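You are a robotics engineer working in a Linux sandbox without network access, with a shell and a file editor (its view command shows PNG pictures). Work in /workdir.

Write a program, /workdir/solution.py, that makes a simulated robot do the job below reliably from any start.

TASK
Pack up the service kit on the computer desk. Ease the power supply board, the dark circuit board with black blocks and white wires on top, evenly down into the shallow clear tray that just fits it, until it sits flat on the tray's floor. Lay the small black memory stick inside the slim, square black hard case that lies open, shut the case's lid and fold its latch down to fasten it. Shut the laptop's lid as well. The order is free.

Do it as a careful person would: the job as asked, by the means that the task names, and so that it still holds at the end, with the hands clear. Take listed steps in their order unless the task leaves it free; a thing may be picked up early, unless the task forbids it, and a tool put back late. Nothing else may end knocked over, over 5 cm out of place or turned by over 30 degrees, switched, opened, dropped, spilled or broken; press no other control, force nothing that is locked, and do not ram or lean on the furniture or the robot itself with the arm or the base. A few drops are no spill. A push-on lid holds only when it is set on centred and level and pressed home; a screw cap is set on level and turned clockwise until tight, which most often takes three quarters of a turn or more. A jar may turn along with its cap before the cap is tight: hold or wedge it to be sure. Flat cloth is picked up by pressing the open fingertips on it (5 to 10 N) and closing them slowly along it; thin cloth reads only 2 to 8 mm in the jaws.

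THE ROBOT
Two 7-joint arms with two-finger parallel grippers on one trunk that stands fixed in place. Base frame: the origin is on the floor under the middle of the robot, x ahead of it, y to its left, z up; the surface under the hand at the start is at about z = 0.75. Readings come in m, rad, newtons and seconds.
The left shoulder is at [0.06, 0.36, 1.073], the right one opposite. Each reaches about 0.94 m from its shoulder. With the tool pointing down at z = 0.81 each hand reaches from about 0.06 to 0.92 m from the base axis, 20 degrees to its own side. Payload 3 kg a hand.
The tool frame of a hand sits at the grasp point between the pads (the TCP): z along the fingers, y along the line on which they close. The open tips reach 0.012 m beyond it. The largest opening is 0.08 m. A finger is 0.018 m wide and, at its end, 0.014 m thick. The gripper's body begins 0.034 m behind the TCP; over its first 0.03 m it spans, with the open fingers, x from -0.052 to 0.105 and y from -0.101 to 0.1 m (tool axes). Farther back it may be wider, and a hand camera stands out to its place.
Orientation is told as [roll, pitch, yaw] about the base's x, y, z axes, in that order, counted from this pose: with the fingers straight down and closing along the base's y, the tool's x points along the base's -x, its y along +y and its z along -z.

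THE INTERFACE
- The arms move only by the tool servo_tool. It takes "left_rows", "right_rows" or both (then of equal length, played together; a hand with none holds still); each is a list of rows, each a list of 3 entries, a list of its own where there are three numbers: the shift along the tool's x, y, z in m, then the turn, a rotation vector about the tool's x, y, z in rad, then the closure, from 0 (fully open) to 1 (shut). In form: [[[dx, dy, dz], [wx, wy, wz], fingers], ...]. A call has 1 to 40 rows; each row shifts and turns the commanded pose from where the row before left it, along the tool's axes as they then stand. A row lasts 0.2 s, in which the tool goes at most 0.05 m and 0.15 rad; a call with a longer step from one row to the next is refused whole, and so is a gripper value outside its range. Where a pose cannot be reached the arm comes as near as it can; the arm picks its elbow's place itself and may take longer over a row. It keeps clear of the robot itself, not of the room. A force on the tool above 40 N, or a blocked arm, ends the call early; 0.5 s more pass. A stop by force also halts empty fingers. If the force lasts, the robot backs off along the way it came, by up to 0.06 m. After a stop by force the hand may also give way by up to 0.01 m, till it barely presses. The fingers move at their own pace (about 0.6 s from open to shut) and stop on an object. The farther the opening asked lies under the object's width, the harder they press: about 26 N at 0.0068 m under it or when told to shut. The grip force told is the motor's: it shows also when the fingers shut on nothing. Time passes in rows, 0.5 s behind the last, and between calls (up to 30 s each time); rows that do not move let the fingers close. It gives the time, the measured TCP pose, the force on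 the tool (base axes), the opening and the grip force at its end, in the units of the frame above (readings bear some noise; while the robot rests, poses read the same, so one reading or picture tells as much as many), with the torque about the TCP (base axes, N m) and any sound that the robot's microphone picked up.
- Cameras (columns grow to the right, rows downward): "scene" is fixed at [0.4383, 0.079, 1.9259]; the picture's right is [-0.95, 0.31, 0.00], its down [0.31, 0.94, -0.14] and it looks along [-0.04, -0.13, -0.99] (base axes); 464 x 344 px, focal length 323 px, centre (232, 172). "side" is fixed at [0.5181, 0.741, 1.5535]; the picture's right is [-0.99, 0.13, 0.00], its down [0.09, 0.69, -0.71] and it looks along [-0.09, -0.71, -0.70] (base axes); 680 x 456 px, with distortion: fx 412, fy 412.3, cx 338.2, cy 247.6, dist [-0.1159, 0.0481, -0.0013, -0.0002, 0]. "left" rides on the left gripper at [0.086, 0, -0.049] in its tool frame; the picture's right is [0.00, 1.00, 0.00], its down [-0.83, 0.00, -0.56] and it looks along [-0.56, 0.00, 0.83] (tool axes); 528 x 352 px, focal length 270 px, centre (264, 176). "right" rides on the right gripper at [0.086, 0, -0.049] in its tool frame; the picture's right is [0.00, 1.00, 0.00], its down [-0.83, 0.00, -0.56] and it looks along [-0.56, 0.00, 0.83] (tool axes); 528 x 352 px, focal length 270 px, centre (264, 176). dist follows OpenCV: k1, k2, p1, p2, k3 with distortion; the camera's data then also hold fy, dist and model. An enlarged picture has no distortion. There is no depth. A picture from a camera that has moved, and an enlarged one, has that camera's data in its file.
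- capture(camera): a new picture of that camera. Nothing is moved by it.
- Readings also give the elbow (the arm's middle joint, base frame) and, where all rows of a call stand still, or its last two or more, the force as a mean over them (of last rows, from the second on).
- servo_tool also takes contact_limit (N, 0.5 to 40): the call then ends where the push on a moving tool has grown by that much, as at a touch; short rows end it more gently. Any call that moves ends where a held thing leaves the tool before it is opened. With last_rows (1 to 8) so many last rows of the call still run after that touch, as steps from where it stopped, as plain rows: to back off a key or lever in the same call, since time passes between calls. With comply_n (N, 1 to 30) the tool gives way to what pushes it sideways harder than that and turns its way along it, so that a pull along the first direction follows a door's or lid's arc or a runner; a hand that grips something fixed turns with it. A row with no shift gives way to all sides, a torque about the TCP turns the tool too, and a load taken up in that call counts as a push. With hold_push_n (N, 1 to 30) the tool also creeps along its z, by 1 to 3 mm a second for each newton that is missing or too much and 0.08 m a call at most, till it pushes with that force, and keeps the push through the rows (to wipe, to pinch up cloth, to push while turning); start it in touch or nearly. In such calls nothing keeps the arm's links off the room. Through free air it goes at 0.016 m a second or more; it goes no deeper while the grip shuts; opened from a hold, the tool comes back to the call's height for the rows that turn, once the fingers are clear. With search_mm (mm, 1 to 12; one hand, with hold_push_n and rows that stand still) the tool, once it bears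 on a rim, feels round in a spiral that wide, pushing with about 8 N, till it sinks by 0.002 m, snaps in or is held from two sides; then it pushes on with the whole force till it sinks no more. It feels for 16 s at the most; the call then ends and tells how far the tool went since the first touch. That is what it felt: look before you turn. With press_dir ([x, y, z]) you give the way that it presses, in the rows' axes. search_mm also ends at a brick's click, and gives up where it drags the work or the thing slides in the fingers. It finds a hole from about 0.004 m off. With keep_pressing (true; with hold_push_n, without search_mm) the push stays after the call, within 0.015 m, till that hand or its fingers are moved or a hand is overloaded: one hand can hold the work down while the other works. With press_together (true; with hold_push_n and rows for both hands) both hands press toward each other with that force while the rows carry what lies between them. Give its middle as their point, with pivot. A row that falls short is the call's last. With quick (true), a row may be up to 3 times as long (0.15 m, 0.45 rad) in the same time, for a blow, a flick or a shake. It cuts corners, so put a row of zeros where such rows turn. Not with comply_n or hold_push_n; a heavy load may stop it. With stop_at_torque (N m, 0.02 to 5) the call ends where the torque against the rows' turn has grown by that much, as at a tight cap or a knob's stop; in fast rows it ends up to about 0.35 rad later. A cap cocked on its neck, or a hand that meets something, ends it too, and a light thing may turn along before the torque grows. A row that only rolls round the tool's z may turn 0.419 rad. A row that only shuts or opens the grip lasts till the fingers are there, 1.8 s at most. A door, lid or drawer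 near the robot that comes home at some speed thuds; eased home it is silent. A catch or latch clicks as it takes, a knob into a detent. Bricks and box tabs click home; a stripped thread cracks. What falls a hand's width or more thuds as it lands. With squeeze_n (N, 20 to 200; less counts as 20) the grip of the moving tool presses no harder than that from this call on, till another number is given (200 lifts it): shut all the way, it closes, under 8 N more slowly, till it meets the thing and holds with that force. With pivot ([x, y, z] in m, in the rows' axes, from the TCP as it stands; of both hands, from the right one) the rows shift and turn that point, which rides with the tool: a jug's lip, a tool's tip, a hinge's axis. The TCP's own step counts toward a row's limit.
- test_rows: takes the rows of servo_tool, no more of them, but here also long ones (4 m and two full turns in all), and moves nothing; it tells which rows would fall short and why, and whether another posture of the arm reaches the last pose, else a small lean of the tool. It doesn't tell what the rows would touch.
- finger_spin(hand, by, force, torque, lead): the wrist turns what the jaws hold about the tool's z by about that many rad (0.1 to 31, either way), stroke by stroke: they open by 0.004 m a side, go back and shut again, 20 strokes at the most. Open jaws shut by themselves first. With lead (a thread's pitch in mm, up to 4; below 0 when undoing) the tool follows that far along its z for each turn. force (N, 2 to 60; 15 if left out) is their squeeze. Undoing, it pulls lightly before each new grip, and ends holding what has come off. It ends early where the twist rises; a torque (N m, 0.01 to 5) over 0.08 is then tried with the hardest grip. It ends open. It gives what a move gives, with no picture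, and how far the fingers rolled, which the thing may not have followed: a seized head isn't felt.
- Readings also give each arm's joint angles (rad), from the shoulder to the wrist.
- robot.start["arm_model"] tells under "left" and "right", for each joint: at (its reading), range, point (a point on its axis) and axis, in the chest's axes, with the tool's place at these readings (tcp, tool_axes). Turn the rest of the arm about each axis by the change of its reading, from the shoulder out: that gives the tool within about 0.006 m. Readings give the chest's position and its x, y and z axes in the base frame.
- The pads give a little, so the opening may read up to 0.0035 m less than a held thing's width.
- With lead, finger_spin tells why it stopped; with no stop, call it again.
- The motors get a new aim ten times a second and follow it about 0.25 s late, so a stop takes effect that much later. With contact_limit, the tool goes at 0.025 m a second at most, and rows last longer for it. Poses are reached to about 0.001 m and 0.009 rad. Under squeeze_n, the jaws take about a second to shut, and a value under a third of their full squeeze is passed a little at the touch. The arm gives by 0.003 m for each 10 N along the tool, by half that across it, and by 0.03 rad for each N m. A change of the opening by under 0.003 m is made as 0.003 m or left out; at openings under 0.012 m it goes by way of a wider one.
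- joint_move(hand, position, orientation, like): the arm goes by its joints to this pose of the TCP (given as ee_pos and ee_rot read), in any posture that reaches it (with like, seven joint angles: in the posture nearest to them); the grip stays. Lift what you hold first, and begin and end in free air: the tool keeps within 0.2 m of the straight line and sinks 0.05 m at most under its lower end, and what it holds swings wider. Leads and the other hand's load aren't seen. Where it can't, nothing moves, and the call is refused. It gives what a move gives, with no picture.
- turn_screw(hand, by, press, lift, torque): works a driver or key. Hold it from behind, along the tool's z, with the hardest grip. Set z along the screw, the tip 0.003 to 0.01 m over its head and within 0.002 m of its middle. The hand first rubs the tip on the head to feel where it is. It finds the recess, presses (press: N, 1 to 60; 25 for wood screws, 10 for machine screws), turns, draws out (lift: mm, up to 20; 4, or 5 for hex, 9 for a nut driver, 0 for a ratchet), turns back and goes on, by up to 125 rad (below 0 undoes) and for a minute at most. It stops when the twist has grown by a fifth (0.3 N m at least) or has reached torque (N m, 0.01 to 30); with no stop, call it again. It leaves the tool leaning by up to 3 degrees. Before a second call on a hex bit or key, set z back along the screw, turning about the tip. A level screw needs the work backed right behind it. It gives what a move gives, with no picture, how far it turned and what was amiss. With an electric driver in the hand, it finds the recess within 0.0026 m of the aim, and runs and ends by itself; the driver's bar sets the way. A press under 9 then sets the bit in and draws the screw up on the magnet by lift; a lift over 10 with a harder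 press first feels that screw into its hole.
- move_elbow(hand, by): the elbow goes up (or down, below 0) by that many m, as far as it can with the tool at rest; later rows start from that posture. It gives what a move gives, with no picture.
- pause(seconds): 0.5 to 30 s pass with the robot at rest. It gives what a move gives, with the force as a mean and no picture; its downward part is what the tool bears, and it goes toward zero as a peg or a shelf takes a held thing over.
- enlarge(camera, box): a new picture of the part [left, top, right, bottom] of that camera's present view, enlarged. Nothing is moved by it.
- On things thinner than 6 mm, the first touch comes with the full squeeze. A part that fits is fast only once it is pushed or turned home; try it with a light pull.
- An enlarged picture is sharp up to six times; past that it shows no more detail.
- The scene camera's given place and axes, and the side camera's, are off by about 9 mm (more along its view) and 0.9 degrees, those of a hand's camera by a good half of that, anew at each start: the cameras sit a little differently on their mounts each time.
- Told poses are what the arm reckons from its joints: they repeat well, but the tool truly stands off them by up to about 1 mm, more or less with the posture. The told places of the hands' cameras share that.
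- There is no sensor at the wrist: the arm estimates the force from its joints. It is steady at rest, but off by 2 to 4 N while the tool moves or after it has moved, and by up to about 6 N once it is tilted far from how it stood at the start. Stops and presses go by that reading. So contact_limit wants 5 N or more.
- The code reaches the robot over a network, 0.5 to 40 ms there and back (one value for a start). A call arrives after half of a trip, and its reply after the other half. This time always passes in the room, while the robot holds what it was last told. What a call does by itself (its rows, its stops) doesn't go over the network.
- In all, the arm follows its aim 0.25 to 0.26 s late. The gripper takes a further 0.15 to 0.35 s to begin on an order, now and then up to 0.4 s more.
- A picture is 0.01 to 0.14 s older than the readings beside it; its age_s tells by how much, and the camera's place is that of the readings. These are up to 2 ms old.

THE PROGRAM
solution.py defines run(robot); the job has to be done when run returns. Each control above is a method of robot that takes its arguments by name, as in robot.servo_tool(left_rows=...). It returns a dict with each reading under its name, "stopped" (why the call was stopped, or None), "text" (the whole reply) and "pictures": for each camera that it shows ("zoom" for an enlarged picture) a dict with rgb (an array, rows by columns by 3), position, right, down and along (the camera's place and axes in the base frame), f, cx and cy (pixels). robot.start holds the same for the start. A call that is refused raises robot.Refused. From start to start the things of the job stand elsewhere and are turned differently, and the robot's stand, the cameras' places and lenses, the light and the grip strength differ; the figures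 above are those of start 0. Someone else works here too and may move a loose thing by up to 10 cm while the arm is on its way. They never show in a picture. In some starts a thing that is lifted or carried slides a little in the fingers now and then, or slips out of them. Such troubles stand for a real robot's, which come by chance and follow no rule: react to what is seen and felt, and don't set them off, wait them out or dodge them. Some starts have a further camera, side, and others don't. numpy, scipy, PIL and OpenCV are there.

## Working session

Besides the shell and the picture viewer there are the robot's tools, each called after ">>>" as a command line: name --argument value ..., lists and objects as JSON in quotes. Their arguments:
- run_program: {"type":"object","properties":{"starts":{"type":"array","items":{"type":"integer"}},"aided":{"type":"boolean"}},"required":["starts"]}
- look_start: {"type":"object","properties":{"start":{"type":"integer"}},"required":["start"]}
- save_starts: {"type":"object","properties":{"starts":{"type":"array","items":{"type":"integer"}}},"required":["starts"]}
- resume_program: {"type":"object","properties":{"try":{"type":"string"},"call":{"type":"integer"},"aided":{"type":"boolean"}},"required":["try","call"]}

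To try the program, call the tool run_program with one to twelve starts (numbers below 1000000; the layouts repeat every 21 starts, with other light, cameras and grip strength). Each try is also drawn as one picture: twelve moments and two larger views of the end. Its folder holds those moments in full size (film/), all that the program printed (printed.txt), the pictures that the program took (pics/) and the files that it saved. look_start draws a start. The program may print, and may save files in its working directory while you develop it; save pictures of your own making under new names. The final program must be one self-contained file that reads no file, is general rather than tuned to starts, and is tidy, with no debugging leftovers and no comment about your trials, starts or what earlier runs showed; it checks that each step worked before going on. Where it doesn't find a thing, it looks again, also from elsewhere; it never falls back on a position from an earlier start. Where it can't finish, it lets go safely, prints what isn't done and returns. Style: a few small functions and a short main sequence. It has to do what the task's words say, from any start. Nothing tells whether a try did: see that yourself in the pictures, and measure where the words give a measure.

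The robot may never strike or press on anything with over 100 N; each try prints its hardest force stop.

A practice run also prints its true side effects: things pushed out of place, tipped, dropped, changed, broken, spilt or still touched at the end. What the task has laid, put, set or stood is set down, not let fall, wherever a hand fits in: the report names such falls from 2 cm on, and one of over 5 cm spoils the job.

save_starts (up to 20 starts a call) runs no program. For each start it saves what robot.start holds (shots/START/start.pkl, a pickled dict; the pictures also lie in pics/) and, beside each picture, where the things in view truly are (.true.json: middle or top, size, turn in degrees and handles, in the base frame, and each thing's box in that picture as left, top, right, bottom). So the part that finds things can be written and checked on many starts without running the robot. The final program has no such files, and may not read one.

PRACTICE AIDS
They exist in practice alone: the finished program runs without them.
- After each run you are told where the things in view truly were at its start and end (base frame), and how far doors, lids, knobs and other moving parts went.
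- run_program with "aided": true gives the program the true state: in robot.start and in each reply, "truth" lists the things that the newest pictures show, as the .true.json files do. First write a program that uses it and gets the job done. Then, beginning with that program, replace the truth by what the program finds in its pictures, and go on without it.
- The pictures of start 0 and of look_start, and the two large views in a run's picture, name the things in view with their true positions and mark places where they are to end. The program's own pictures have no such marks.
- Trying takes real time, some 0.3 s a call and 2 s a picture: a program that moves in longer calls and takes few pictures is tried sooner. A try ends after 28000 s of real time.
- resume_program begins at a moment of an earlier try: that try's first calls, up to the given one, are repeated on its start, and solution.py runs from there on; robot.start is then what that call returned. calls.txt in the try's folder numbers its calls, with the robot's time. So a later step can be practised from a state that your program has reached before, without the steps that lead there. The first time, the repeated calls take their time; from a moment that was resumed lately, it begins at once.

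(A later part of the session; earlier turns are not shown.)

View /workdir/runs/021_start400/film.png

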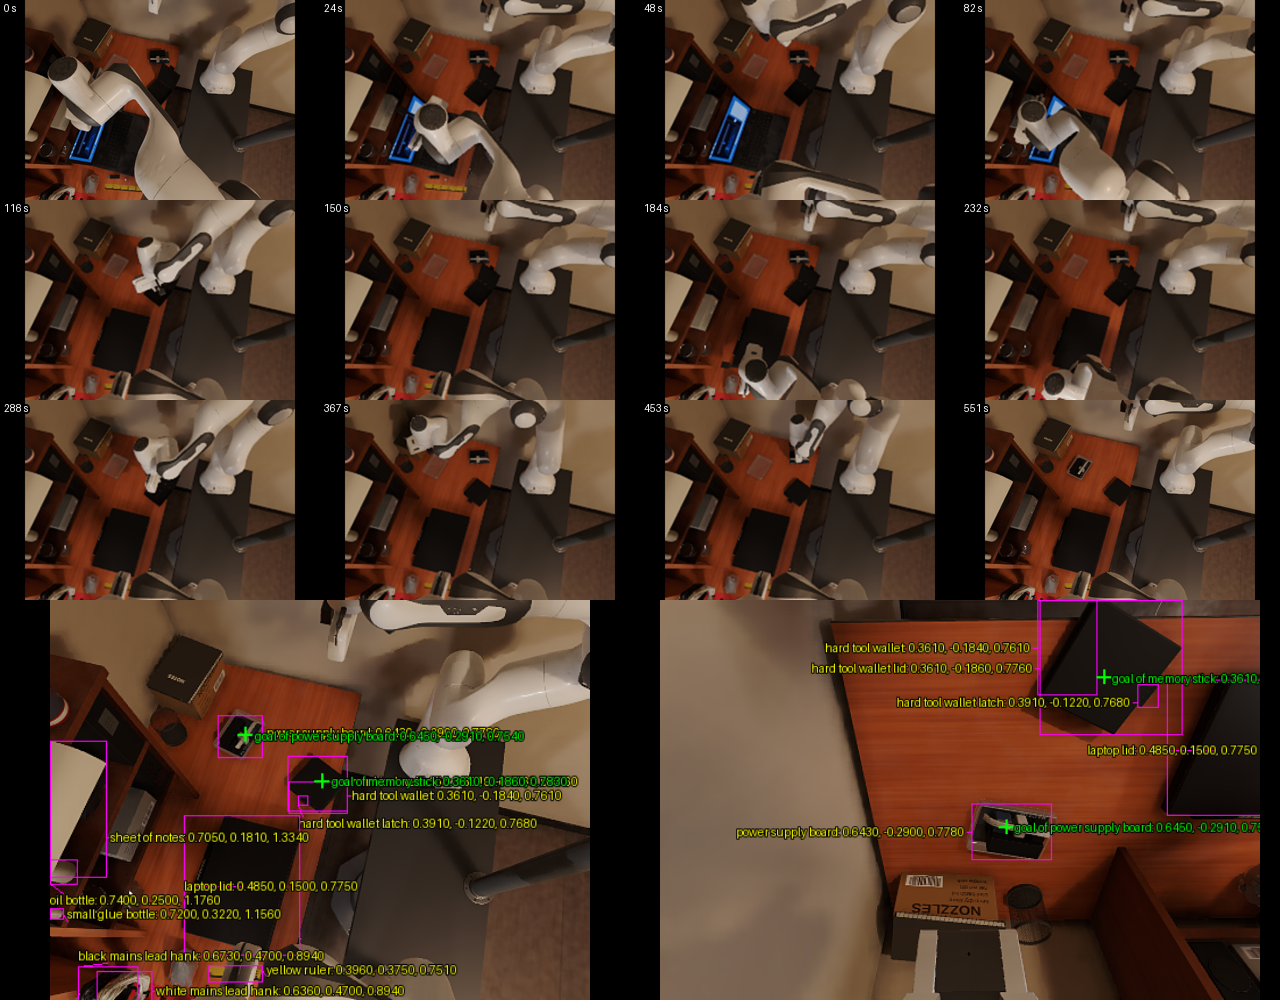

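View /workdir/runs/021_start409/film.png

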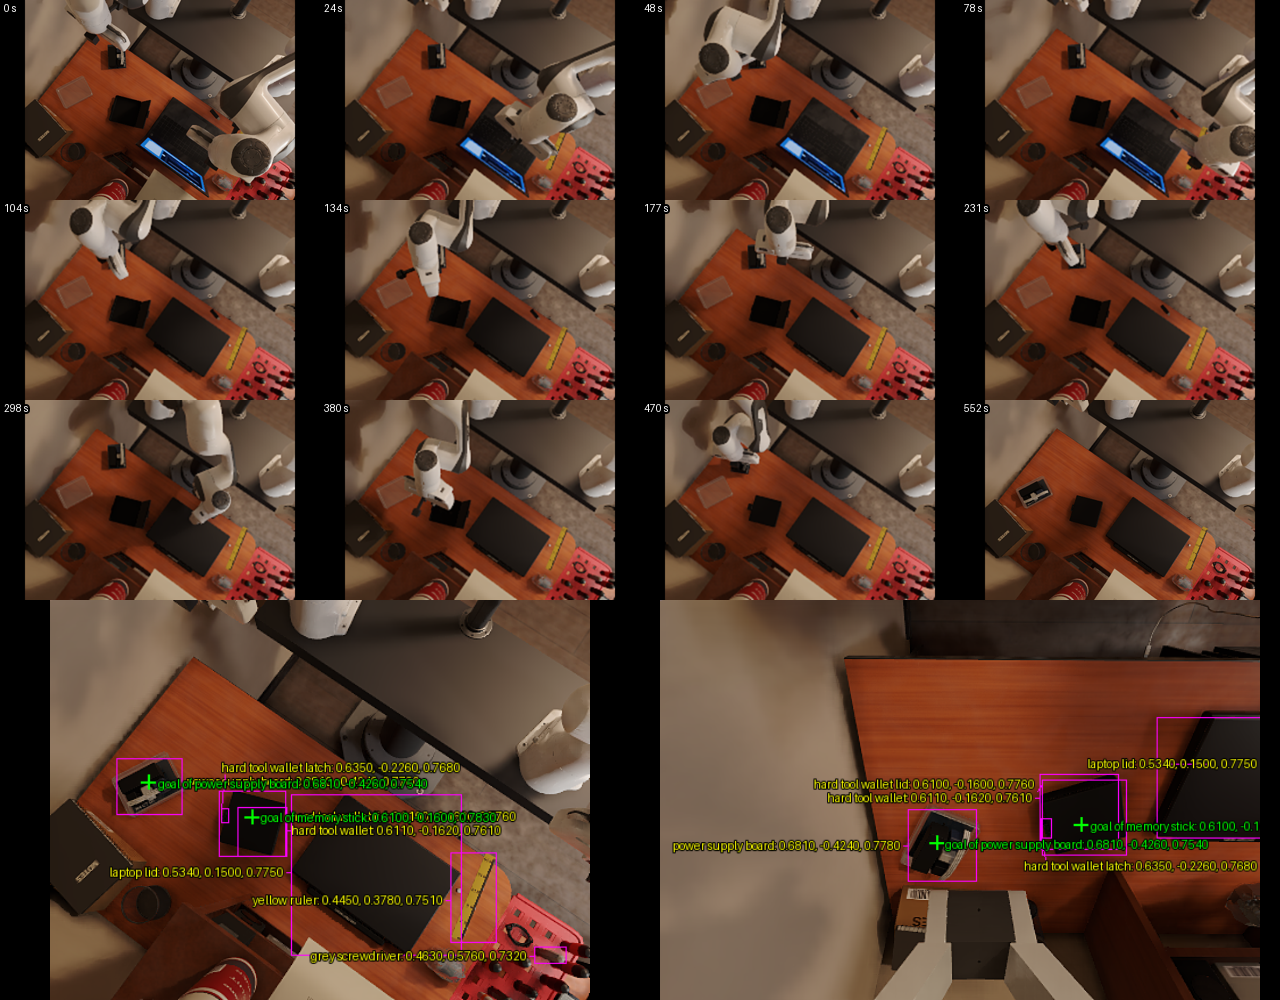

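>>> run_program --starts '[412,413,414,415,416,417,418,419,420,421,422,423]'

```text
start 412: the program ran to its end; ended at 558 s after 418 calls; force stops 0; side effects: none; picture: runs/022_start412/film.png
truly, at the start (base frame, m): power supply board middle [0.446, -0.427, 0.774], turned -102.0 degrees; parts tray top [0.695, -0.3, 0.754], turned -8.0 degrees; memory stick middle [0.382, 0.303, 0.754], turned 171.0 degrees; hard tool wallet middle [0.459, -0.237, 0.761], turned -14.0 degrees; hard tool wallet lid middle [0.481, -0.146, 0.834], turned to 110.0 degrees (shut 0.0, open 110.0); hard tool wallet latch middle [0.487, -0.119, 0.905], turned to 80.0 degrees (shut 0.0, open 80.0); laptop lid middle [0.67, 0.15, 0.887], turned to 101.0 degrees (shut 0.0, open 125.0)
truly, at the end (base frame, m): power supply board middle [0.694, -0.298, 0.778], turned 171.0 degrees; parts tray top [0.695, -0.3, 0.754], turned -8.0 degrees; memory stick middle [0.461, -0.227, 0.758], turned 166.0 degrees; hard tool wallet middle [0.46, -0.232, 0.761], turned -14.0 degrees; hard tool wallet lid middle [0.461, -0.23, 0.776], turned to -0.0 degrees (shut 0.0, open 110.0); hard tool wallet latch middle [0.444, -0.299, 0.768], turned to 0.0 degrees (shut 0.0, open 80.0); laptop lid middle [0.534, 0.15, 0.775], turned to -0.0 degrees (shut 0.0, open 125.0); small white cap middle [0.455, 0.338, 0.757], turned -90.0 degrees; yellow ruler middle [0.445, 0.378, 0.751], turned -80.0 degrees; white mains lead hank middle [0.686, 0.47, 0.894], turned -90.0 degrees
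truly, parts that move: hard tool wallet lid turns from 0 (shut) to 110 (open) degrees: 110 at the start, -0 to 110 on the way, -0 at the end; hard tool wallet latch turns from 0 (shut) to 80 (open) degrees: 80 at the start, 0 to 80 on the way, 0 at the end; laptop lid turns from 0 (shut) to 125 (open) degrees: 101 at the start, -0 to 101 on the way, -0 at the end; laptop power button slides from 0 (shut) to 2 (open) mm: -0 at the start, -0 to 0.2 on the way, 0.2 at the end
stow_stick: the stick is no longer where it was

start 413: the program ran to its end; ended at 547 s after 430 calls; force stops 0; side effects: none; picture: runs/022_start413/film.png
truly, at the start (base frame, m): power supply board middle [0.546, -0.479, 0.774], turned -100.0 degrees; parts tray top [0.681, -0.19, 0.754], turned 16.0 degrees; memory stick middle [0.571, 0.341, 0.754], turned -75.0 degrees; hard tool wallet middle [0.485, -0.195, 0.761], turned -129.0 degrees; hard tool wallet lid middle [0.558, -0.254, 0.834], turned to 110.0 degrees (shut 0.0, open 110.0); hard tool wallet latch middle [0.58, -0.271, 0.905], turned to 80.0 degrees (shut 0.0, open 80.0); laptop lid middle [0.72, 0.15, 0.887], turned to 101.0 degrees (shut 0.0, open 125.0)
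truly, at the end (base frame, m): power supply board middle [0.683, -0.189, 0.778], turned 16.0 degrees; parts tray top [0.681, -0.19, 0.754], turned 16.0 degrees; memory stick middle [0.486, -0.193, 0.758], turned -129.0 degrees; hard tool wallet middle [0.491, -0.198, 0.761], turned -129.0 degrees; hard tool wallet lid middle [0.492, -0.2, 0.776], turned to -0.0 degrees (shut 0.0, open 110.0); hard tool wallet latch middle [0.437, -0.155, 0.768], turned to 0.0 degrees (shut 0.0, open 80.0); laptop lid middle [0.585, 0.15, 0.775], turned to -0.0 degrees (shut 0.0, open 125.0); small white cap middle [0.505, 0.338, 0.757], turned -90.0 degrees; yellow ruler middle [0.495, 0.378, 0.751], turned -80.0 degrees
truly, parts that move: hard tool wallet lid turns from 0 (shut) to 110 (open) degrees: 110 at the start, -0 to 110 on the way, -0 at the end; hard tool wallet latch turns from 0 (shut) to 80 (open) degrees: 80 at the start, 0 to 80 on the way, 0 at the end; laptop lid turns from 0 (shut) to 125 (open) degrees: 101 at the start, -0 to 101 on the way, -0 at the end; laptop power button slides from 0 (shut) to 2 (open) mm: -0 at the start, -0 to 0.2 on the way, 0.2 at the end
seat_board: the board is no longer where it was

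start 414: the program ran to its end; ended at 462 s after 348 calls; force stops 0; side effects: none; picture: runs/022_start414/film.png
truly, at the start (base frame, m): power supply board middle [0.445, -0.411, 0.774], turned 16.0 degrees; parts tray top [0.684, -0.485, 0.754], turned -63.0 degrees; memory stick middle [0.495, 0.374, 0.754], turned 131.0 degrees; hard tool wallet middle [0.424, -0.246, 0.761], turned 7.0 degrees; hard tool wallet lid middle [0.413, -0.153, 0.834], turned to 110.0 degrees (shut 0.0, open 110.0); hard tool wallet latch middle [0.41, -0.126, 0.905], turned to 80.0 degrees (shut 0.0, open 80.0); laptop lid middle [0.67, 0.1, 0.887], turned to 101.0 degrees (shut 0.0, open 125.0); oil bottle middle [0.79, 0.2, 1.176], turned -90.0 degrees; small glue bottle middle [0.77, 0.272, 1.156], turned -90.0 degrees; sheet of notes middle [0.755, 0.131, 1.334], its own corners [[0.691, 0.236, 1.3], [0.691, 0.026, 1.3], [0.832, 0.026, 1.341], [0.832, 0.236, 1.341]], 92% lying open; black cable pouch middle [0.848, 0.043, 1.178], turned -90.0 degrees; washer tin middle [0.79, 0.24, 0.976], turned -90.0 degrees; cream box middle [0.83, 0.06, 0.981], turned -90.0 degrees; black box file middle [0.865, -0.065, 1.216], turned -90.0 degrees; lacquer can middle [0.775, -0.018, 1.449], turned -140.0 degrees; small speaker middle [0.86, -0.064, 1.021], turned -90.0 degrees
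truly, at the end (base frame, m): power supply board middle [0.683, -0.486, 0.778], turned -63.0 degrees; parts tray top [0.684, -0.485, 0.754], turned -63.0 degrees; memory stick middle [0.421, -0.247, 0.758], turned -144.0 degrees; hard tool wallet middle [0.424, -0.242, 0.761], turned 7.0 degrees; hard tool wallet lid middle [0.424, -0.24, 0.776], turned to -0.0 degrees (shut 0.0, open 110.0); hard tool wallet latch middle [0.432, -0.311, 0.768], turned to 0.0 degrees (shut 0.0, open 80.0); laptop lid middle [0.534, 0.1, 0.775], turned to -0.0 degrees (shut 0.0, open 125.0); red screwdriver middle [0.415, 0.57, 0.747], turned -90.0 degrees; long red screwdriver middle [0.462, 0.57, 0.734], turned -60.0 degrees; grey screwdriver middle [0.463, 0.526, 0.732], turned -30.0 degrees; yellow ruler middle [0.445, 0.328, 0.751], turned -80.0 degrees; small glue bottle middle [0.77, 0.272, 1.156], turned -90.0 degrees; small white cap middle [0.455, 0.288, 0.757], turned -90.0 degrees; white mains lead hank middle [0.686, 0.42, 0.894], turned -90.0 degrees; black socket driver middle [0.509, 0.482, 0.744], turned -90.0 degrees; short black lead middle [0.458, 0.465, 0.749], turned -90.0 degrees
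truly, parts that move: hard tool wallet lid turns from 0 (shut) to 110 (open) degrees: 110 at the start, -0 to 110 on the way, -0 at the end; hard tool wallet latch turns from 0 (shut) to 80 (open) degrees: 80 at the start, 0 to 80 on the way, 0 at the end; laptop lid turns from 0 (shut) to 125 (open) degrees: 101 at the start, -0 to 101 on the way, -0 at the end; laptop power button slides from 0 (shut) to 2 (open) mm: -0 at the start, -0 to 0.2 on the way, 0.2 at the end

start 415: the program ran to its end; ended at 443 s after 348 calls; force stops 0; side effects: none; picture: runs/022_start415/film.png
truly, at the start (base frame, m): power supply board middle [0.728, -0.221, 0.774], turned 112.0 degrees; parts tray top [0.699, -0.447, 0.754], turned 63.0 degrees; memory stick middle [0.422, 0.271, 0.754], turned -36.0 degrees; hard tool wallet middle [0.48, -0.222, 0.761], turned 130.0 degrees; hard tool wallet lid middle [0.408, -0.282, 0.834], turned to 110.0 degrees (shut 0.0, open 110.0); hard tool wallet latch middle [0.387, -0.3, 0.905], turned to 80.0 degrees (shut 0.0, open 80.0); laptop lid middle [0.72, 0.15, 0.887], turned to 101.0 degrees (shut 0.0, open 125.0); sheet of notes middle [0.805, 0.181, 1.334], its own corners [[0.741, 0.286, 1.3], [0.741, 0.076, 1.3], [0.882, 0.076, 1.341], [0.882, 0.286, 1.341]], 92% lying open; laptop middle [0.594, 0.15, 0.761], turned -90.0 degrees; clear parts tray middle [0.699, -0.447, 0.762], turned 63.0 degrees; cream box middle [0.88, 0.11, 0.981], turned -90.0 degrees; lacquer can middle [0.825, 0.032, 1.449], turned -140.0 degrees; black box file middle [0.915, -0.015, 1.216], turned -90.0 degrees
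truly, at the end (base frame, m): power supply board middle [0.7, -0.447, 0.778], turned 63.0 degrees; parts tray top [0.699, -0.447, 0.754], turned 63.0 degrees; memory stick middle [0.481, -0.218, 0.758], turned 101.0 degrees; hard tool wallet middle [0.476, -0.224, 0.761], turned 130.0 degrees; hard tool wallet lid middle [0.475, -0.226, 0.776], turned to -0.0 degrees (shut 0.0, open 110.0); hard tool wallet latch middle [0.529, -0.18, 0.768], turned to 0.1 degrees (shut 0.0, open 80.0); laptop lid middle [0.584, 0.15, 0.775], turned to -0.0 degrees (shut 0.0, open 125.0); small white cap middle [0.505, 0.338, 0.757], turned -90.0 degrees; yellow ruler middle [0.495, 0.378, 0.751], turned -80.0 degrees
truly, parts that move: hard tool wallet lid turns from 0 (shut) to 110 (open) degrees: 110 at the start, -0 to 110 on the way, -0 at the end; hard tool wallet latch turns from 0 (shut) to 80 (open) degrees: 80 at the start, 0.1 to 80 on the way, 0.1 at the end; laptop lid turns from 0 (shut) to 125 (open) degrees: 101 at the start, -0 to 101 on the way, -0 at the end; laptop power button slides from 0 (shut) to 2 (open) mm: -0 at the start, -0 to 0.2 on the way, 0.2 at the end

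start 416: the program ran to its end; ended at 599 s after 457 calls; force stops 0; side effects: none; picture: runs/022_start416/film.png
truly, at the start (base frame, m): power supply board middle [0.551, -0.348, 0.774], turned -136.0 degrees; parts tray top [0.803, -0.471, 0.754], turned -118.0 degrees; memory stick middle [0.564, 0.44, 0.754], turned 116.0 degrees; hard tool wallet middle [0.742, -0.25, 0.761], turned 9.0 degrees; hard tool wallet lid middle [0.727, -0.158, 0.834], turned to 110.0 degrees (shut 0.0, open 110.0); hard tool wallet latch middle [0.723, -0.13, 0.905], turned to 80.0 degrees (shut 0.0, open 80.0); laptop lid middle [0.77, 0.15, 0.887], turned to 101.0 degrees (shut 0.0, open 125.0); sheet of notes middle [0.855, 0.181, 1.334], its own corners [[0.791, 0.286, 1.3], [0.791, 0.076, 1.3], [0.932, 0.076, 1.341], [0.932, 0.286, 1.341]], 92% lying open; oil bottle middle [0.89, 0.25, 1.176], turned -90.0 degrees; lacquer can middle [0.875, 0.032, 1.449], turned -140.0 degrees; black box file middle [0.965, -0.015, 1.216], turned -90.0 degrees; cream box middle [0.93, 0.11, 0.981], turned -90.0 degrees; washer tin middle [0.89, 0.29, 0.976], turned -90.0 degrees; flux remover can middle [0.971, 0.141, 1.431], turned -130.0 degrees; small speaker middle [0.96, -0.014, 1.021], turned -90.0 degrees; tall bottle middle [0.972, -0.019, 1.468], turned -90.0 degrees
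truly, at the end (base frame, m): power supply board middle [0.794, -0.468, 0.778], turned 62.0 degrees; parts tray top [0.793, -0.471, 0.754], turned -118.0 degrees; memory stick middle [0.742, -0.24, 0.758], turned 10.0 degrees; hard tool wallet middle [0.742, -0.244, 0.761], turned 9.0 degrees; hard tool wallet lid middle [0.742, -0.242, 0.776], turned to -0.0 degrees (shut 0.0, open 110.0); hard tool wallet latch middle [0.753, -0.312, 0.768], turned to 0.0 degrees (shut 0.0, open 80.0); laptop lid middle [0.634, 0.15, 0.775], turned to -0.0 degrees (shut 0.0, open 125.0)
truly, parts that move: hard tool wallet lid turns from 0 (shut) to 110 (open) degrees: 110 at the start, -0 to 110 on the way, -0 at the end; hard tool wallet latch turns from 0 (shut) to 80 (open) degrees: 80 at the start, 0 to 80 on the way, 0 at the end; laptop lid turns from 0 (shut) to 125 (open) degrees: 101 at the start, -0 to 101 on the way, -0 at the end; laptop power button slides from 0 (shut) to 2 (open) mm: -0 at the start, -0 to 0.2 on the way, 0.2 at the end

start 417: the program ran to its end; ended at 511 s after 406 calls; force stops 0; side effects: none; picture: runs/022_start417/film.png
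truly, at the start (base frame, m): power supply board middle [0.514, -0.439, 0.774], turned -81.0 degrees; parts tray top [0.742, -0.438, 0.754], turned -162.0 degrees; memory stick middle [0.523, 0.425, 0.754], turned -66.0 degrees; hard tool wallet middle [0.602, -0.118, 0.761], turned -180.0 degrees; hard tool wallet lid middle [0.602, -0.212, 0.834], turned to 110.0 degrees (shut 0.0, open 110.0); hard tool wallet latch middle [0.602, -0.239, 0.905], turned to 80.0 degrees (shut 0.0, open 80.0); laptop lid middle [0.72, 0.15, 0.887], turned to 101.0 degrees (shut 0.0, open 125.0); sheet of notes middle [0.805, 0.181, 1.334], its own corners [[0.741, 0.286, 1.3], [0.741, 0.076, 1.3], [0.882, 0.076, 1.341], [0.882, 0.286, 1.341]], 92% lying open; oil bottle middle [0.84, 0.25, 1.176], turned -90.0 degrees; small glue bottle middle [0.82, 0.322, 1.156], turned -90.0 degrees; black cable pouch middle [0.898, 0.093, 1.178], turned -90.0 degrees; lacquer can middle [0.825, 0.032, 1.449], turned -140.0 degrees; black box file middle [0.915, -0.015, 1.216], turned -90.0 degrees; cream box middle [0.88, 0.11, 0.981], turned -90.0 degrees; washer tin middle [0.84, 0.29, 0.976], turned -90.0 degrees; small speaker middle [0.91, -0.014, 1.021], turned -90.0 degrees
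truly, at the end (base frame, m): power supply board middle [0.744, -0.438, 0.778], turned -163.0 degrees; parts tray top [0.742, -0.438, 0.754], turned -162.0 degrees; memory stick middle [0.604, -0.128, 0.758], turned -179.0 degrees; hard tool wallet middle [0.603, -0.124, 0.761], turned -179.0 degrees; hard tool wallet lid middle [0.603, -0.126, 0.776], turned to -0.0 degrees (shut 0.0, open 110.0); hard tool wallet latch middle [0.602, -0.055, 0.768], turned to 0.0 degrees (shut 0.0, open 80.0); laptop lid middle [0.584, 0.15, 0.775], turned to -0.0 degrees (shut 0.0, open 125.0); yellow ruler middle [0.492, 0.385, 0.751], turned -79.0 degrees; small white cap middle [0.505, 0.338, 0.757], turned -90.0 degrees
truly, parts that move: hard tool wallet lid turns from 0 (shut) to 110 (open) degrees: 110 at the start, -0 to 110 on the way, -0 at the end; hard tool wallet latch turns from 0 (shut) to 80 (open) degrees: 80 at the start, 0 to 80 on the way, 0 at the end; laptop lid turns from 0 (shut) to 125 (open) degrees: 101 at the start, -0 to 101 on the way, -0 at the end; laptop power button slides from 0 (shut) to 2 (open) mm: -0 at the start, -0 to 0.2 on the way, 0.2 at the end
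seat_board: the board is no longer where it was

start 418: the program ran to its end; ended at 466 s after 349 calls; force stops 0; side effects: none; picture: runs/022_start418/film.png
truly, at the start (base frame, m): power supply board middle [0.691, -0.384, 0.774], turned -180.0 degrees; parts tray top [0.731, -0.201, 0.754], turned 51.0 degrees; memory stick middle [0.489, 0.365, 0.754], turned 128.0 degrees; hard tool wallet middle [0.486, -0.156, 0.761], turned 5.0 degrees; hard tool wallet lid middle [0.478, -0.063, 0.834], turned to 110.0 degrees (shut 0.0, open 110.0); hard tool wallet latch middle [0.476, -0.035, 0.905], turned to 80.0 degrees (shut 0.0, open 80.0); laptop lid middle [0.72, 0.1, 0.887], turned to 101.0 degrees (shut 0.0, open 125.0); small glue bottle middle [0.82, 0.272, 1.156], turned -90.0 degrees; oil bottle middle [0.84, 0.2, 1.176], turned -90.0 degrees; washer tin middle [0.84, 0.24, 0.976], turned -90.0 degrees; sheet of notes middle [0.805, 0.131, 1.334], its own corners [[0.741, 0.236, 1.3], [0.741, 0.026, 1.3], [0.882, 0.026, 1.341], [0.882, 0.236, 1.341]], 92% lying open; black cable pouch middle [0.898, 0.043, 1.178], turned -90.0 degrees; cream box middle [0.88, 0.06, 0.981], turned -90.0 degrees; white mains lead hank middle [0.736, 0.42, 0.894], turned -90.0 degrees; black mains lead hank middle [0.773, 0.42, 0.894], turned -90.0 degrees; short mains lead middle [0.837, 0.494, 1.089], turned -90.0 degrees
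truly, at the end (base frame, m): power supply board middle [0.729, -0.201, 0.778], turned 51.0 degrees; parts tray top [0.731, -0.201, 0.754], turned 51.0 degrees; memory stick middle [0.489, -0.163, 0.758], turned -146.0 degrees; hard tool wallet middle [0.487, -0.15, 0.761], turned 5.0 degrees; hard tool wallet lid middle [0.487, -0.148, 0.776], turned to -0.0 degrees (shut 0.0, open 110.0); hard tool wallet latch middle [0.492, -0.219, 0.768], turned to 0.0 degrees (shut 0.0, open 80.0); laptop lid middle [0.584, 0.1, 0.775], turned to -0.0 degrees (shut 0.0, open 125.0); red screwdriver middle [0.465, 0.57, 0.747], turned -90.0 degrees; long red screwdriver middle [0.512, 0.57, 0.734], turned -60.0 degrees; grey screwdriver middle [0.513, 0.526, 0.732], turned -30.0 degrees; yellow ruler middle [0.495, 0.328, 0.751], turned -80.0 degrees
truly, parts that move: hard tool wallet lid turns from 0 (shut) to 110 (open) degrees: 110 at the start, -0 to 110 on the way, -0 at the end; hard tool wallet latch turns from 0 (shut) to 80 (open) degrees: 80 at the start, 0 to 80 on the way, 0 at the end; laptop lid turns from 0 (shut) to 125 (open) degrees: 101 at the start, -0 to 101 on the way, -0 at the end; laptop power button slides from 0 (shut) to 2 (open) mm: -0 at the start, -0 to 0.2 on the way, 0.2 at the end

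start 419: the program ran to its end; ended at 506 s after 386 calls; force stops 0; side effects: none; picture: runs/022_start419/film.png
truly, at the start (base frame, m): power supply board middle [0.444, -0.441, 0.774], turned 47.0 degrees; parts tray top [0.623, -0.196, 0.754], turned 114.0 degrees; memory stick middle [0.471, 0.341, 0.754], turned -75.0 degrees; hard tool wallet middle [0.393, -0.119, 0.761], turned -82.0 degrees; hard tool wallet lid middle [0.486, -0.106, 0.834], turned to 110.0 degrees (shut 0.0, open 110.0); hard tool wallet latch middle [0.513, -0.103, 0.905], turned to 80.0 degrees (shut 0.0, open 80.0); laptop lid middle [0.62, 0.15, 0.887], turned to 101.0 degrees (shut 0.0, open 125.0); sheet of notes middle [0.705, 0.181, 1.334], its own corners [[0.641, 0.286, 1.3], [0.641, 0.076, 1.3], [0.782, 0.076, 1.341], [0.782, 0.286, 1.341]], 92% lying open; oil bottle middle [0.74, 0.25, 1.176], turned -90.0 degrees; black cable pouch middle [0.799, 0.093, 1.178], turned -90.0 degrees; small glue bottle middle [0.72, 0.322, 1.156], turned -90.0 degrees; black box file middle [0.815, -0.015, 1.216], turned -90.0 degrees; lacquer can middle [0.725, 0.032, 1.449], turned -140.0 degrees; cream box middle [0.78, 0.11, 0.981], turned -90.0 degrees; flux remover can middle [0.821, 0.141, 1.431], turned -130.0 degrees; washer tin middle [0.74, 0.29, 0.976], turned -90.0 degrees
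truly, at the end (base frame, m): power supply board middle [0.621, -0.194, 0.778], turned 114.0 degrees; parts tray top [0.623, -0.196, 0.754], turned 114.0 degrees; memory stick middle [0.39, -0.119, 0.758], turned -83.0 degrees; hard tool wallet middle [0.397, -0.119, 0.761], turned -82.0 degrees; hard tool wallet lid middle [0.399, -0.118, 0.776], turned to -0.0 degrees (shut 0.0, open 110.0); hard tool wallet latch middle [0.329, -0.128, 0.768], turned to 0.1 degrees (shut 0.0, open 80.0); laptop lid middle [0.485, 0.15, 0.775], turned to -0.0 degrees (shut 0.0, open 125.0); small glue bottle middle [0.72, 0.322, 1.156], turned -90.0 degrees; white mains lead hank middle [0.636, 0.47, 0.894], turned -90.0 degrees; oil bottle middle [0.74, 0.25, 1.176], turned -90.0 degrees; small white cap middle [0.405, 0.338, 0.757], turned -90.0 degrees; yellow ruler middle [0.396, 0.375, 0.751], turned -80.0 degrees; black mains lead hank middle [0.673, 0.47, 0.894], turned -90.0 degrees; black socket driver middle [0.46, 0.532, 0.744], turned -90.0 degrees; grey screwdriver middle [0.413, 0.576, 0.732], turned -30.0 degrees; sheet of notes middle [0.705, 0.181, 1.334], its own corners [[0.641, 0.286, 1.3], [0.641, 0.076, 1.3], [0.782, 0.076, 1.341], [0.782, 0.286, 1.341]], 92% lying open
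truly, parts that move: hard tool wallet lid turns from 0 (shut) to 110 (open) degrees: 110 at the start, -0 to 110 on the way, -0 at the end; hard tool wallet latch turns from 0 (shut) to 80 (open) degrees: 80 at the start, 0.1 to 80 on the way, 0.1 at the end; laptop lid turns from 0 (shut) to 125 (open) degrees: 101 at the start, -0 to 101 on the way, -0 at the end; laptop power button slides from 0 (shut) to 2 (open) mm: -0 at the start, -0 to 0.2 on the way, 0.2 at the end

start 420: the program ran to its end; ended at 501 s after 382 calls; force stops 0; side effects: none; picture: runs/022_start420/film.png
truly, at the start (base frame, m): power supply board middle [0.439, -0.379, 0.774], turned 148.0 degrees; parts tray top [0.764, -0.266, 0.754], turned 86.0 degrees; memory stick middle [0.47, 0.388, 0.754], turned 137.0 degrees; hard tool wallet middle [0.519, -0.187, 0.761], turned 119.0 degrees; hard tool wallet lid middle [0.437, -0.233, 0.834], turned to 110.0 degrees (shut 0.0, open 110.0); hard tool wallet latch middle [0.413, -0.246, 0.905], turned to 80.0 degrees (shut 0.0, open 80.0); laptop lid middle [0.67, 0.1, 0.887], turned to 101.0 degrees (shut 0.0, open 125.0)
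truly, at the end (base frame, m): power supply board middle [0.746, -0.266, 0.778], turned 86.0 degrees; parts tray top [0.746, -0.266, 0.754], turned 86.0 degrees; memory stick middle [0.508, -0.19, 0.758], turned -61.0 degrees; hard tool wallet middle [0.515, -0.189, 0.761], turned 119.0 degrees; hard tool wallet lid middle [0.513, -0.19, 0.776], turned to -0.0 degrees (shut 0.0, open 110.0); hard tool wallet latch middle [0.575, -0.156, 0.768], turned to 0.0 degrees (shut 0.0, open 80.0); laptop lid middle [0.534, 0.1, 0.775], turned to -0.0 degrees (shut 0.0, open 125.0); red screwdriver middle [0.415, 0.57, 0.747], turned -90.0 degrees; long red screwdriver middle [0.462, 0.57, 0.734], turned -60.0 degrees; grey screwdriver middle [0.463, 0.526, 0.732], turned -30.0 degrees; yellow ruler middle [0.445, 0.328, 0.751], turned -80.0 degrees; small glue bottle middle [0.77, 0.272, 1.156], turned -90.0 degrees; small white cap middle [0.455, 0.288, 0.757], turned -90.0 degrees; white mains lead hank middle [0.686, 0.42, 0.894], turned -90.0 degrees; black socket driver middle [0.509, 0.482, 0.744], turned -90.0 degrees; short black lead middle [0.458, 0.465, 0.749], turned -90.0 degrees
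truly, parts that move: hard tool wallet lid turns from 0 (shut) to 110 (open) degrees: 110 at the start, -0 to 110 on the way, -0 at the end; hard tool wallet latch turns from 0 (shut) to 80 (open) degrees: 80 at the start, 0 to 80 on the way, 0 at the end; laptop lid turns from 0 (shut) to 125 (open) degrees: 101 at the start, -0 to 101 on the way, -0 at the end; laptop power button slides from 0 (shut) to 2 (open) mm: -0 at the start, -0 to 0.2 on the way, 0.2 at the end

start 421: the program ran to its end; ended at 664 s after 506 calls; force stops 0; side effects: none; picture: runs/022_start421/film.png
truly, at the start (base frame, m): power supply board middle [0.42, -0.428, 0.774], turned -161.0 degrees; parts tray top [0.674, -0.29, 0.754], turned -102.0 degrees; memory stick middle [0.471, 0.342, 0.754], turned -75.0 degrees; hard tool wallet middle [0.363, -0.181, 0.761], turned 155.0 degrees; hard tool wallet lid middle [0.323, -0.266, 0.834], turned to 110.0 degrees (shut 0.0, open 110.0); hard tool wallet latch middle [0.311, -0.291, 0.905], turned to 80.0 degrees (shut 0.0, open 80.0); laptop lid middle [0.62, 0.15, 0.887], turned to 101.0 degrees (shut 0.0, open 125.0); notebook middle [0.84, -0.415, 0.866], turned -10.0 degrees; laptop middle [0.494, 0.15, 0.761], turned -90.0 degrees; clear parts tray middle [0.674, -0.29, 0.762], turned -102.0 degrees; sheet of notes middle [0.705, 0.181, 1.334], its own corners [[0.641, 0.286, 1.3], [0.641, 0.076, 1.3], [0.782, 0.076, 1.341], [0.782, 0.286, 1.341]], 92% lying open; black box file middle [0.815, -0.015, 1.216], turned -90.0 degrees
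truly, at the end (base frame, m): power supply board middle [0.656, -0.287, 0.778], turned 78.0 degrees; parts tray top [0.655, -0.29, 0.754], turned -102.0 degrees; memory stick middle [0.362, -0.187, 0.758], turned 155.0 degrees; hard tool wallet middle [0.361, -0.185, 0.761], turned 155.0 degrees; hard tool wallet lid middle [0.361, -0.187, 0.776], turned to -0.0 degrees (shut 0.0, open 110.0); hard tool wallet latch middle [0.391, -0.122, 0.768], turned to 0.0 degrees (shut 0.0, open 80.0); laptop lid middle [0.484, 0.15, 0.775], turned to -0.0 degrees (shut 0.0, open 125.0); small glue bottle middle [0.72, 0.322, 1.156], turned -90.0 degrees; white mains lead hank middle [0.636, 0.47, 0.894], turned -90.0 degrees; oil bottle middle [0.74, 0.25, 1.176], turned -90.0 degrees; small white cap middle [0.405, 0.338, 0.757], turned -90.0 degrees; yellow ruler middle [0.393, 0.385, 0.751], turned -76.0 degrees; black mains lead hank middle [0.673, 0.47, 0.894], turned -90.0 degrees; sheet of notes middle [0.705, 0.181, 1.334], its own corners [[0.641, 0.286, 1.3], [0.641, 0.076, 1.3], [0.782, 0.076, 1.341], [0.782, 0.286, 1.341]], 92% lying open; short red screwdriver middle [0.507, 0.488, 0.739], turned 120.0 degrees; antistatic bag middle [0.562, 0.398, 0.797], turned -90.0 degrees
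truly, parts that move: hard tool wallet lid turns from 0 (shut) to 110 (open) degrees: 110 at the start, -0 to 110 on the way, -0 at the end; hard tool wallet latch turns from 0 (shut) to 80 (open) degrees: 80 at the start, 0 to 80 on the way, 0 at the end; laptop lid turns from 0 (shut) to 125 (open) degrees: 101 at the start, -0 to 101 on the way, -0 at the end; laptop power button slides from 0 (shut) to 2 (open) mm: -0 at the start, -0 to 0.2 on the way, 0.2 at the end
stow_stick: the hand has no room at the stick

start 422: the program ran to its end; ended at 565 s after 432 calls; force stops 0; side effects: none; picture: runs/022_start422/film.png
truly, at the start (base frame, m): power supply board middle [0.512, -0.443, 0.774], turned 124.0 degrees; parts tray top [0.688, -0.528, 0.754], turned -112.0 degrees; memory stick middle [0.431, 0.376, 0.754], turned -13.0 degrees; hard tool wallet middle [0.535, -0.226, 0.761], turned 9.0 degrees; hard tool wallet lid middle [0.521, -0.133, 0.834], turned to 110.0 degrees (shut 0.0, open 110.0); hard tool wallet latch middle [0.517, -0.106, 0.905], turned to 80.0 degrees (shut 0.0, open 80.0); laptop lid middle [0.67, 0.1, 0.887], turned to 101.0 degrees (shut 0.0, open 125.0); sheet of notes middle [0.755, 0.131, 1.334], its own corners [[0.691, 0.236, 1.3], [0.691, 0.026, 1.3], [0.832, 0.026, 1.341], [0.832, 0.236, 1.341]], 92% lying open; oil bottle middle [0.79, 0.2, 1.176], turned -90.0 degrees; black cable pouch middle [0.848, 0.043, 1.178], turned -90.0 degrees; washer tin middle [0.79, 0.24, 0.976], turned -90.0 degrees; lacquer can middle [0.775, -0.018, 1.449], turned -140.0 degrees; cream box middle [0.83, 0.06, 0.981], turned -90.0 degrees; laptop middle [0.544, 0.1, 0.761], turned -90.0 degrees
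truly, at the end (base frame, m): power supply board middle [0.687, -0.525, 0.778], turned -111.0 degrees; parts tray top [0.688, -0.528, 0.754], turned -112.0 degrees; memory stick middle [0.538, -0.233, 0.758], turned -141.0 degrees; hard tool wallet middle [0.534, -0.22, 0.761], turned 8.0 degrees; hard tool wallet lid middle [0.534, -0.218, 0.776], turned to -0.0 degrees (shut 0.0, open 110.0); hard tool wallet latch middle [0.545, -0.288, 0.768], turned to 0.0 degrees (shut 0.0, open 80.0); laptop lid middle [0.535, 0.1, 0.775], turned to -0.0 degrees (shut 0.0, open 125.0); red screwdriver middle [0.416, 0.57, 0.747], turned -90.0 degrees; long red screwdriver middle [0.463, 0.57, 0.734], turned -60.0 degrees; grey screwdriver middle [0.463, 0.526, 0.732], turned -30.0 degrees; yellow ruler middle [0.445, 0.328, 0.751], turned -80.0 degrees; white mains lead hank middle [0.686, 0.42, 0.894], turned -90.0 degrees; black socket driver middle [0.51, 0.482, 0.744], turned -90.0 degrees; short black lead middle [0.458, 0.465, 0.749], turned -90.0 degrees
truly, parts that move: hard tool wallet lid turns from 0 (shut) to 110 (open) degrees: 110 at the start, -0 to 110 on the way, -0 at the end; hard tool wallet latch turns from 0 (shut) to 80 (open) degrees: 80 at the start, 0 to 80 on the way, 0 at the end; laptop lid turns from 0 (shut) to 125 (open) degrees: 101 at the start, -0 to 101 on the way, -0 at the end; laptop power button slides from 0 (shut) to 2 (open) mm: -0 at the start, -0 to 0.2 on the way, 0.2 at the end
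seat_board: the board did not come to rest where it should

start 423: the program ran to its end; ended at 445 s after 340 calls; force stops 0; side effects: none; picture: runs/022_start423/film.png
truly, at the start (base frame, m): power supply board middle [0.653, -0.424, 0.774], turned 9.0 degrees; parts tray top [0.78, -0.203, 0.754], turned 40.0 degrees; memory stick middle [0.566, 0.436, 0.754], turned -73.0 degrees; hard tool wallet middle [0.555, -0.171, 0.761], turned -95.0 degrees; hard tool wallet lid middle [0.648, -0.179, 0.834], turned to 110.0 degrees (shut 0.0, open 110.0); hard tool wallet latch middle [0.676, -0.181, 0.905], turned to 80.0 degrees (shut 0.0, open 80.0); laptop lid middle [0.77, 0.15, 0.887], turned to 101.0 degrees (shut 0.0, open 125.0); small glue bottle middle [0.87, 0.322, 1.156], turned -90.0 degrees; oil bottle middle [0.89, 0.25, 1.176], turned -90.0 degrees; sheet of notes middle [0.855, 0.181, 1.334], its own corners [[0.791, 0.286, 1.3], [0.791, 0.076, 1.3], [0.932, 0.076, 1.341], [0.932, 0.286, 1.341]], 92% lying open; washer tin middle [0.89, 0.29, 0.976], turned -90.0 degrees; black cable pouch middle [0.948, 0.093, 1.178], turned -90.0 degrees; laptop middle [0.644, 0.15, 0.761], turned -90.0 degrees; cream box middle [0.93, 0.11, 0.981], turned -90.0 degrees; small white cap middle [0.555, 0.338, 0.757], turned -90.0 degrees; white mains lead hank middle [0.786, 0.47, 0.894], turned -90.0 degrees
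truly, at the end (base frame, m): power supply board middle [0.78, -0.204, 0.778], turned 41.0 degrees; parts tray top [0.78, -0.203, 0.754], turned 40.0 degrees; memory stick middle [0.566, -0.172, 0.758], turned -95.0 degrees; hard tool wallet middle [0.562, -0.171, 0.761], turned -95.0 degrees; hard tool wallet lid middle [0.564, -0.171, 0.776], turned to -0.0 degrees (shut 0.0, open 110.0); hard tool wallet latch middle [0.494, -0.165, 0.768], turned to 0.0 degrees (shut 0.0, open 80.0); laptop lid middle [0.634, 0.15, 0.775], turned to -0.0 degrees (shut 0.0, open 125.0)
truly, parts that move: hard tool wallet lid turns from 0 (shut) to 110 (open) degrees: 110 at the start, -0 to 110 on the way, -0 at the end; hard tool wallet latch turns from 0 (shut) to 80 (open) degrees: 80 at the start, 0 to 80 on the way, 0 at the end; laptop lid turns from 0 (shut) to 125 (open) degrees: 101 at the start, -0 to 101 on the way, -0 at the end; laptop power button slides from 0 (shut) to 2 (open) mm: -0 at the start, -0 to 0.2 on the way, 0.2 at the end
```

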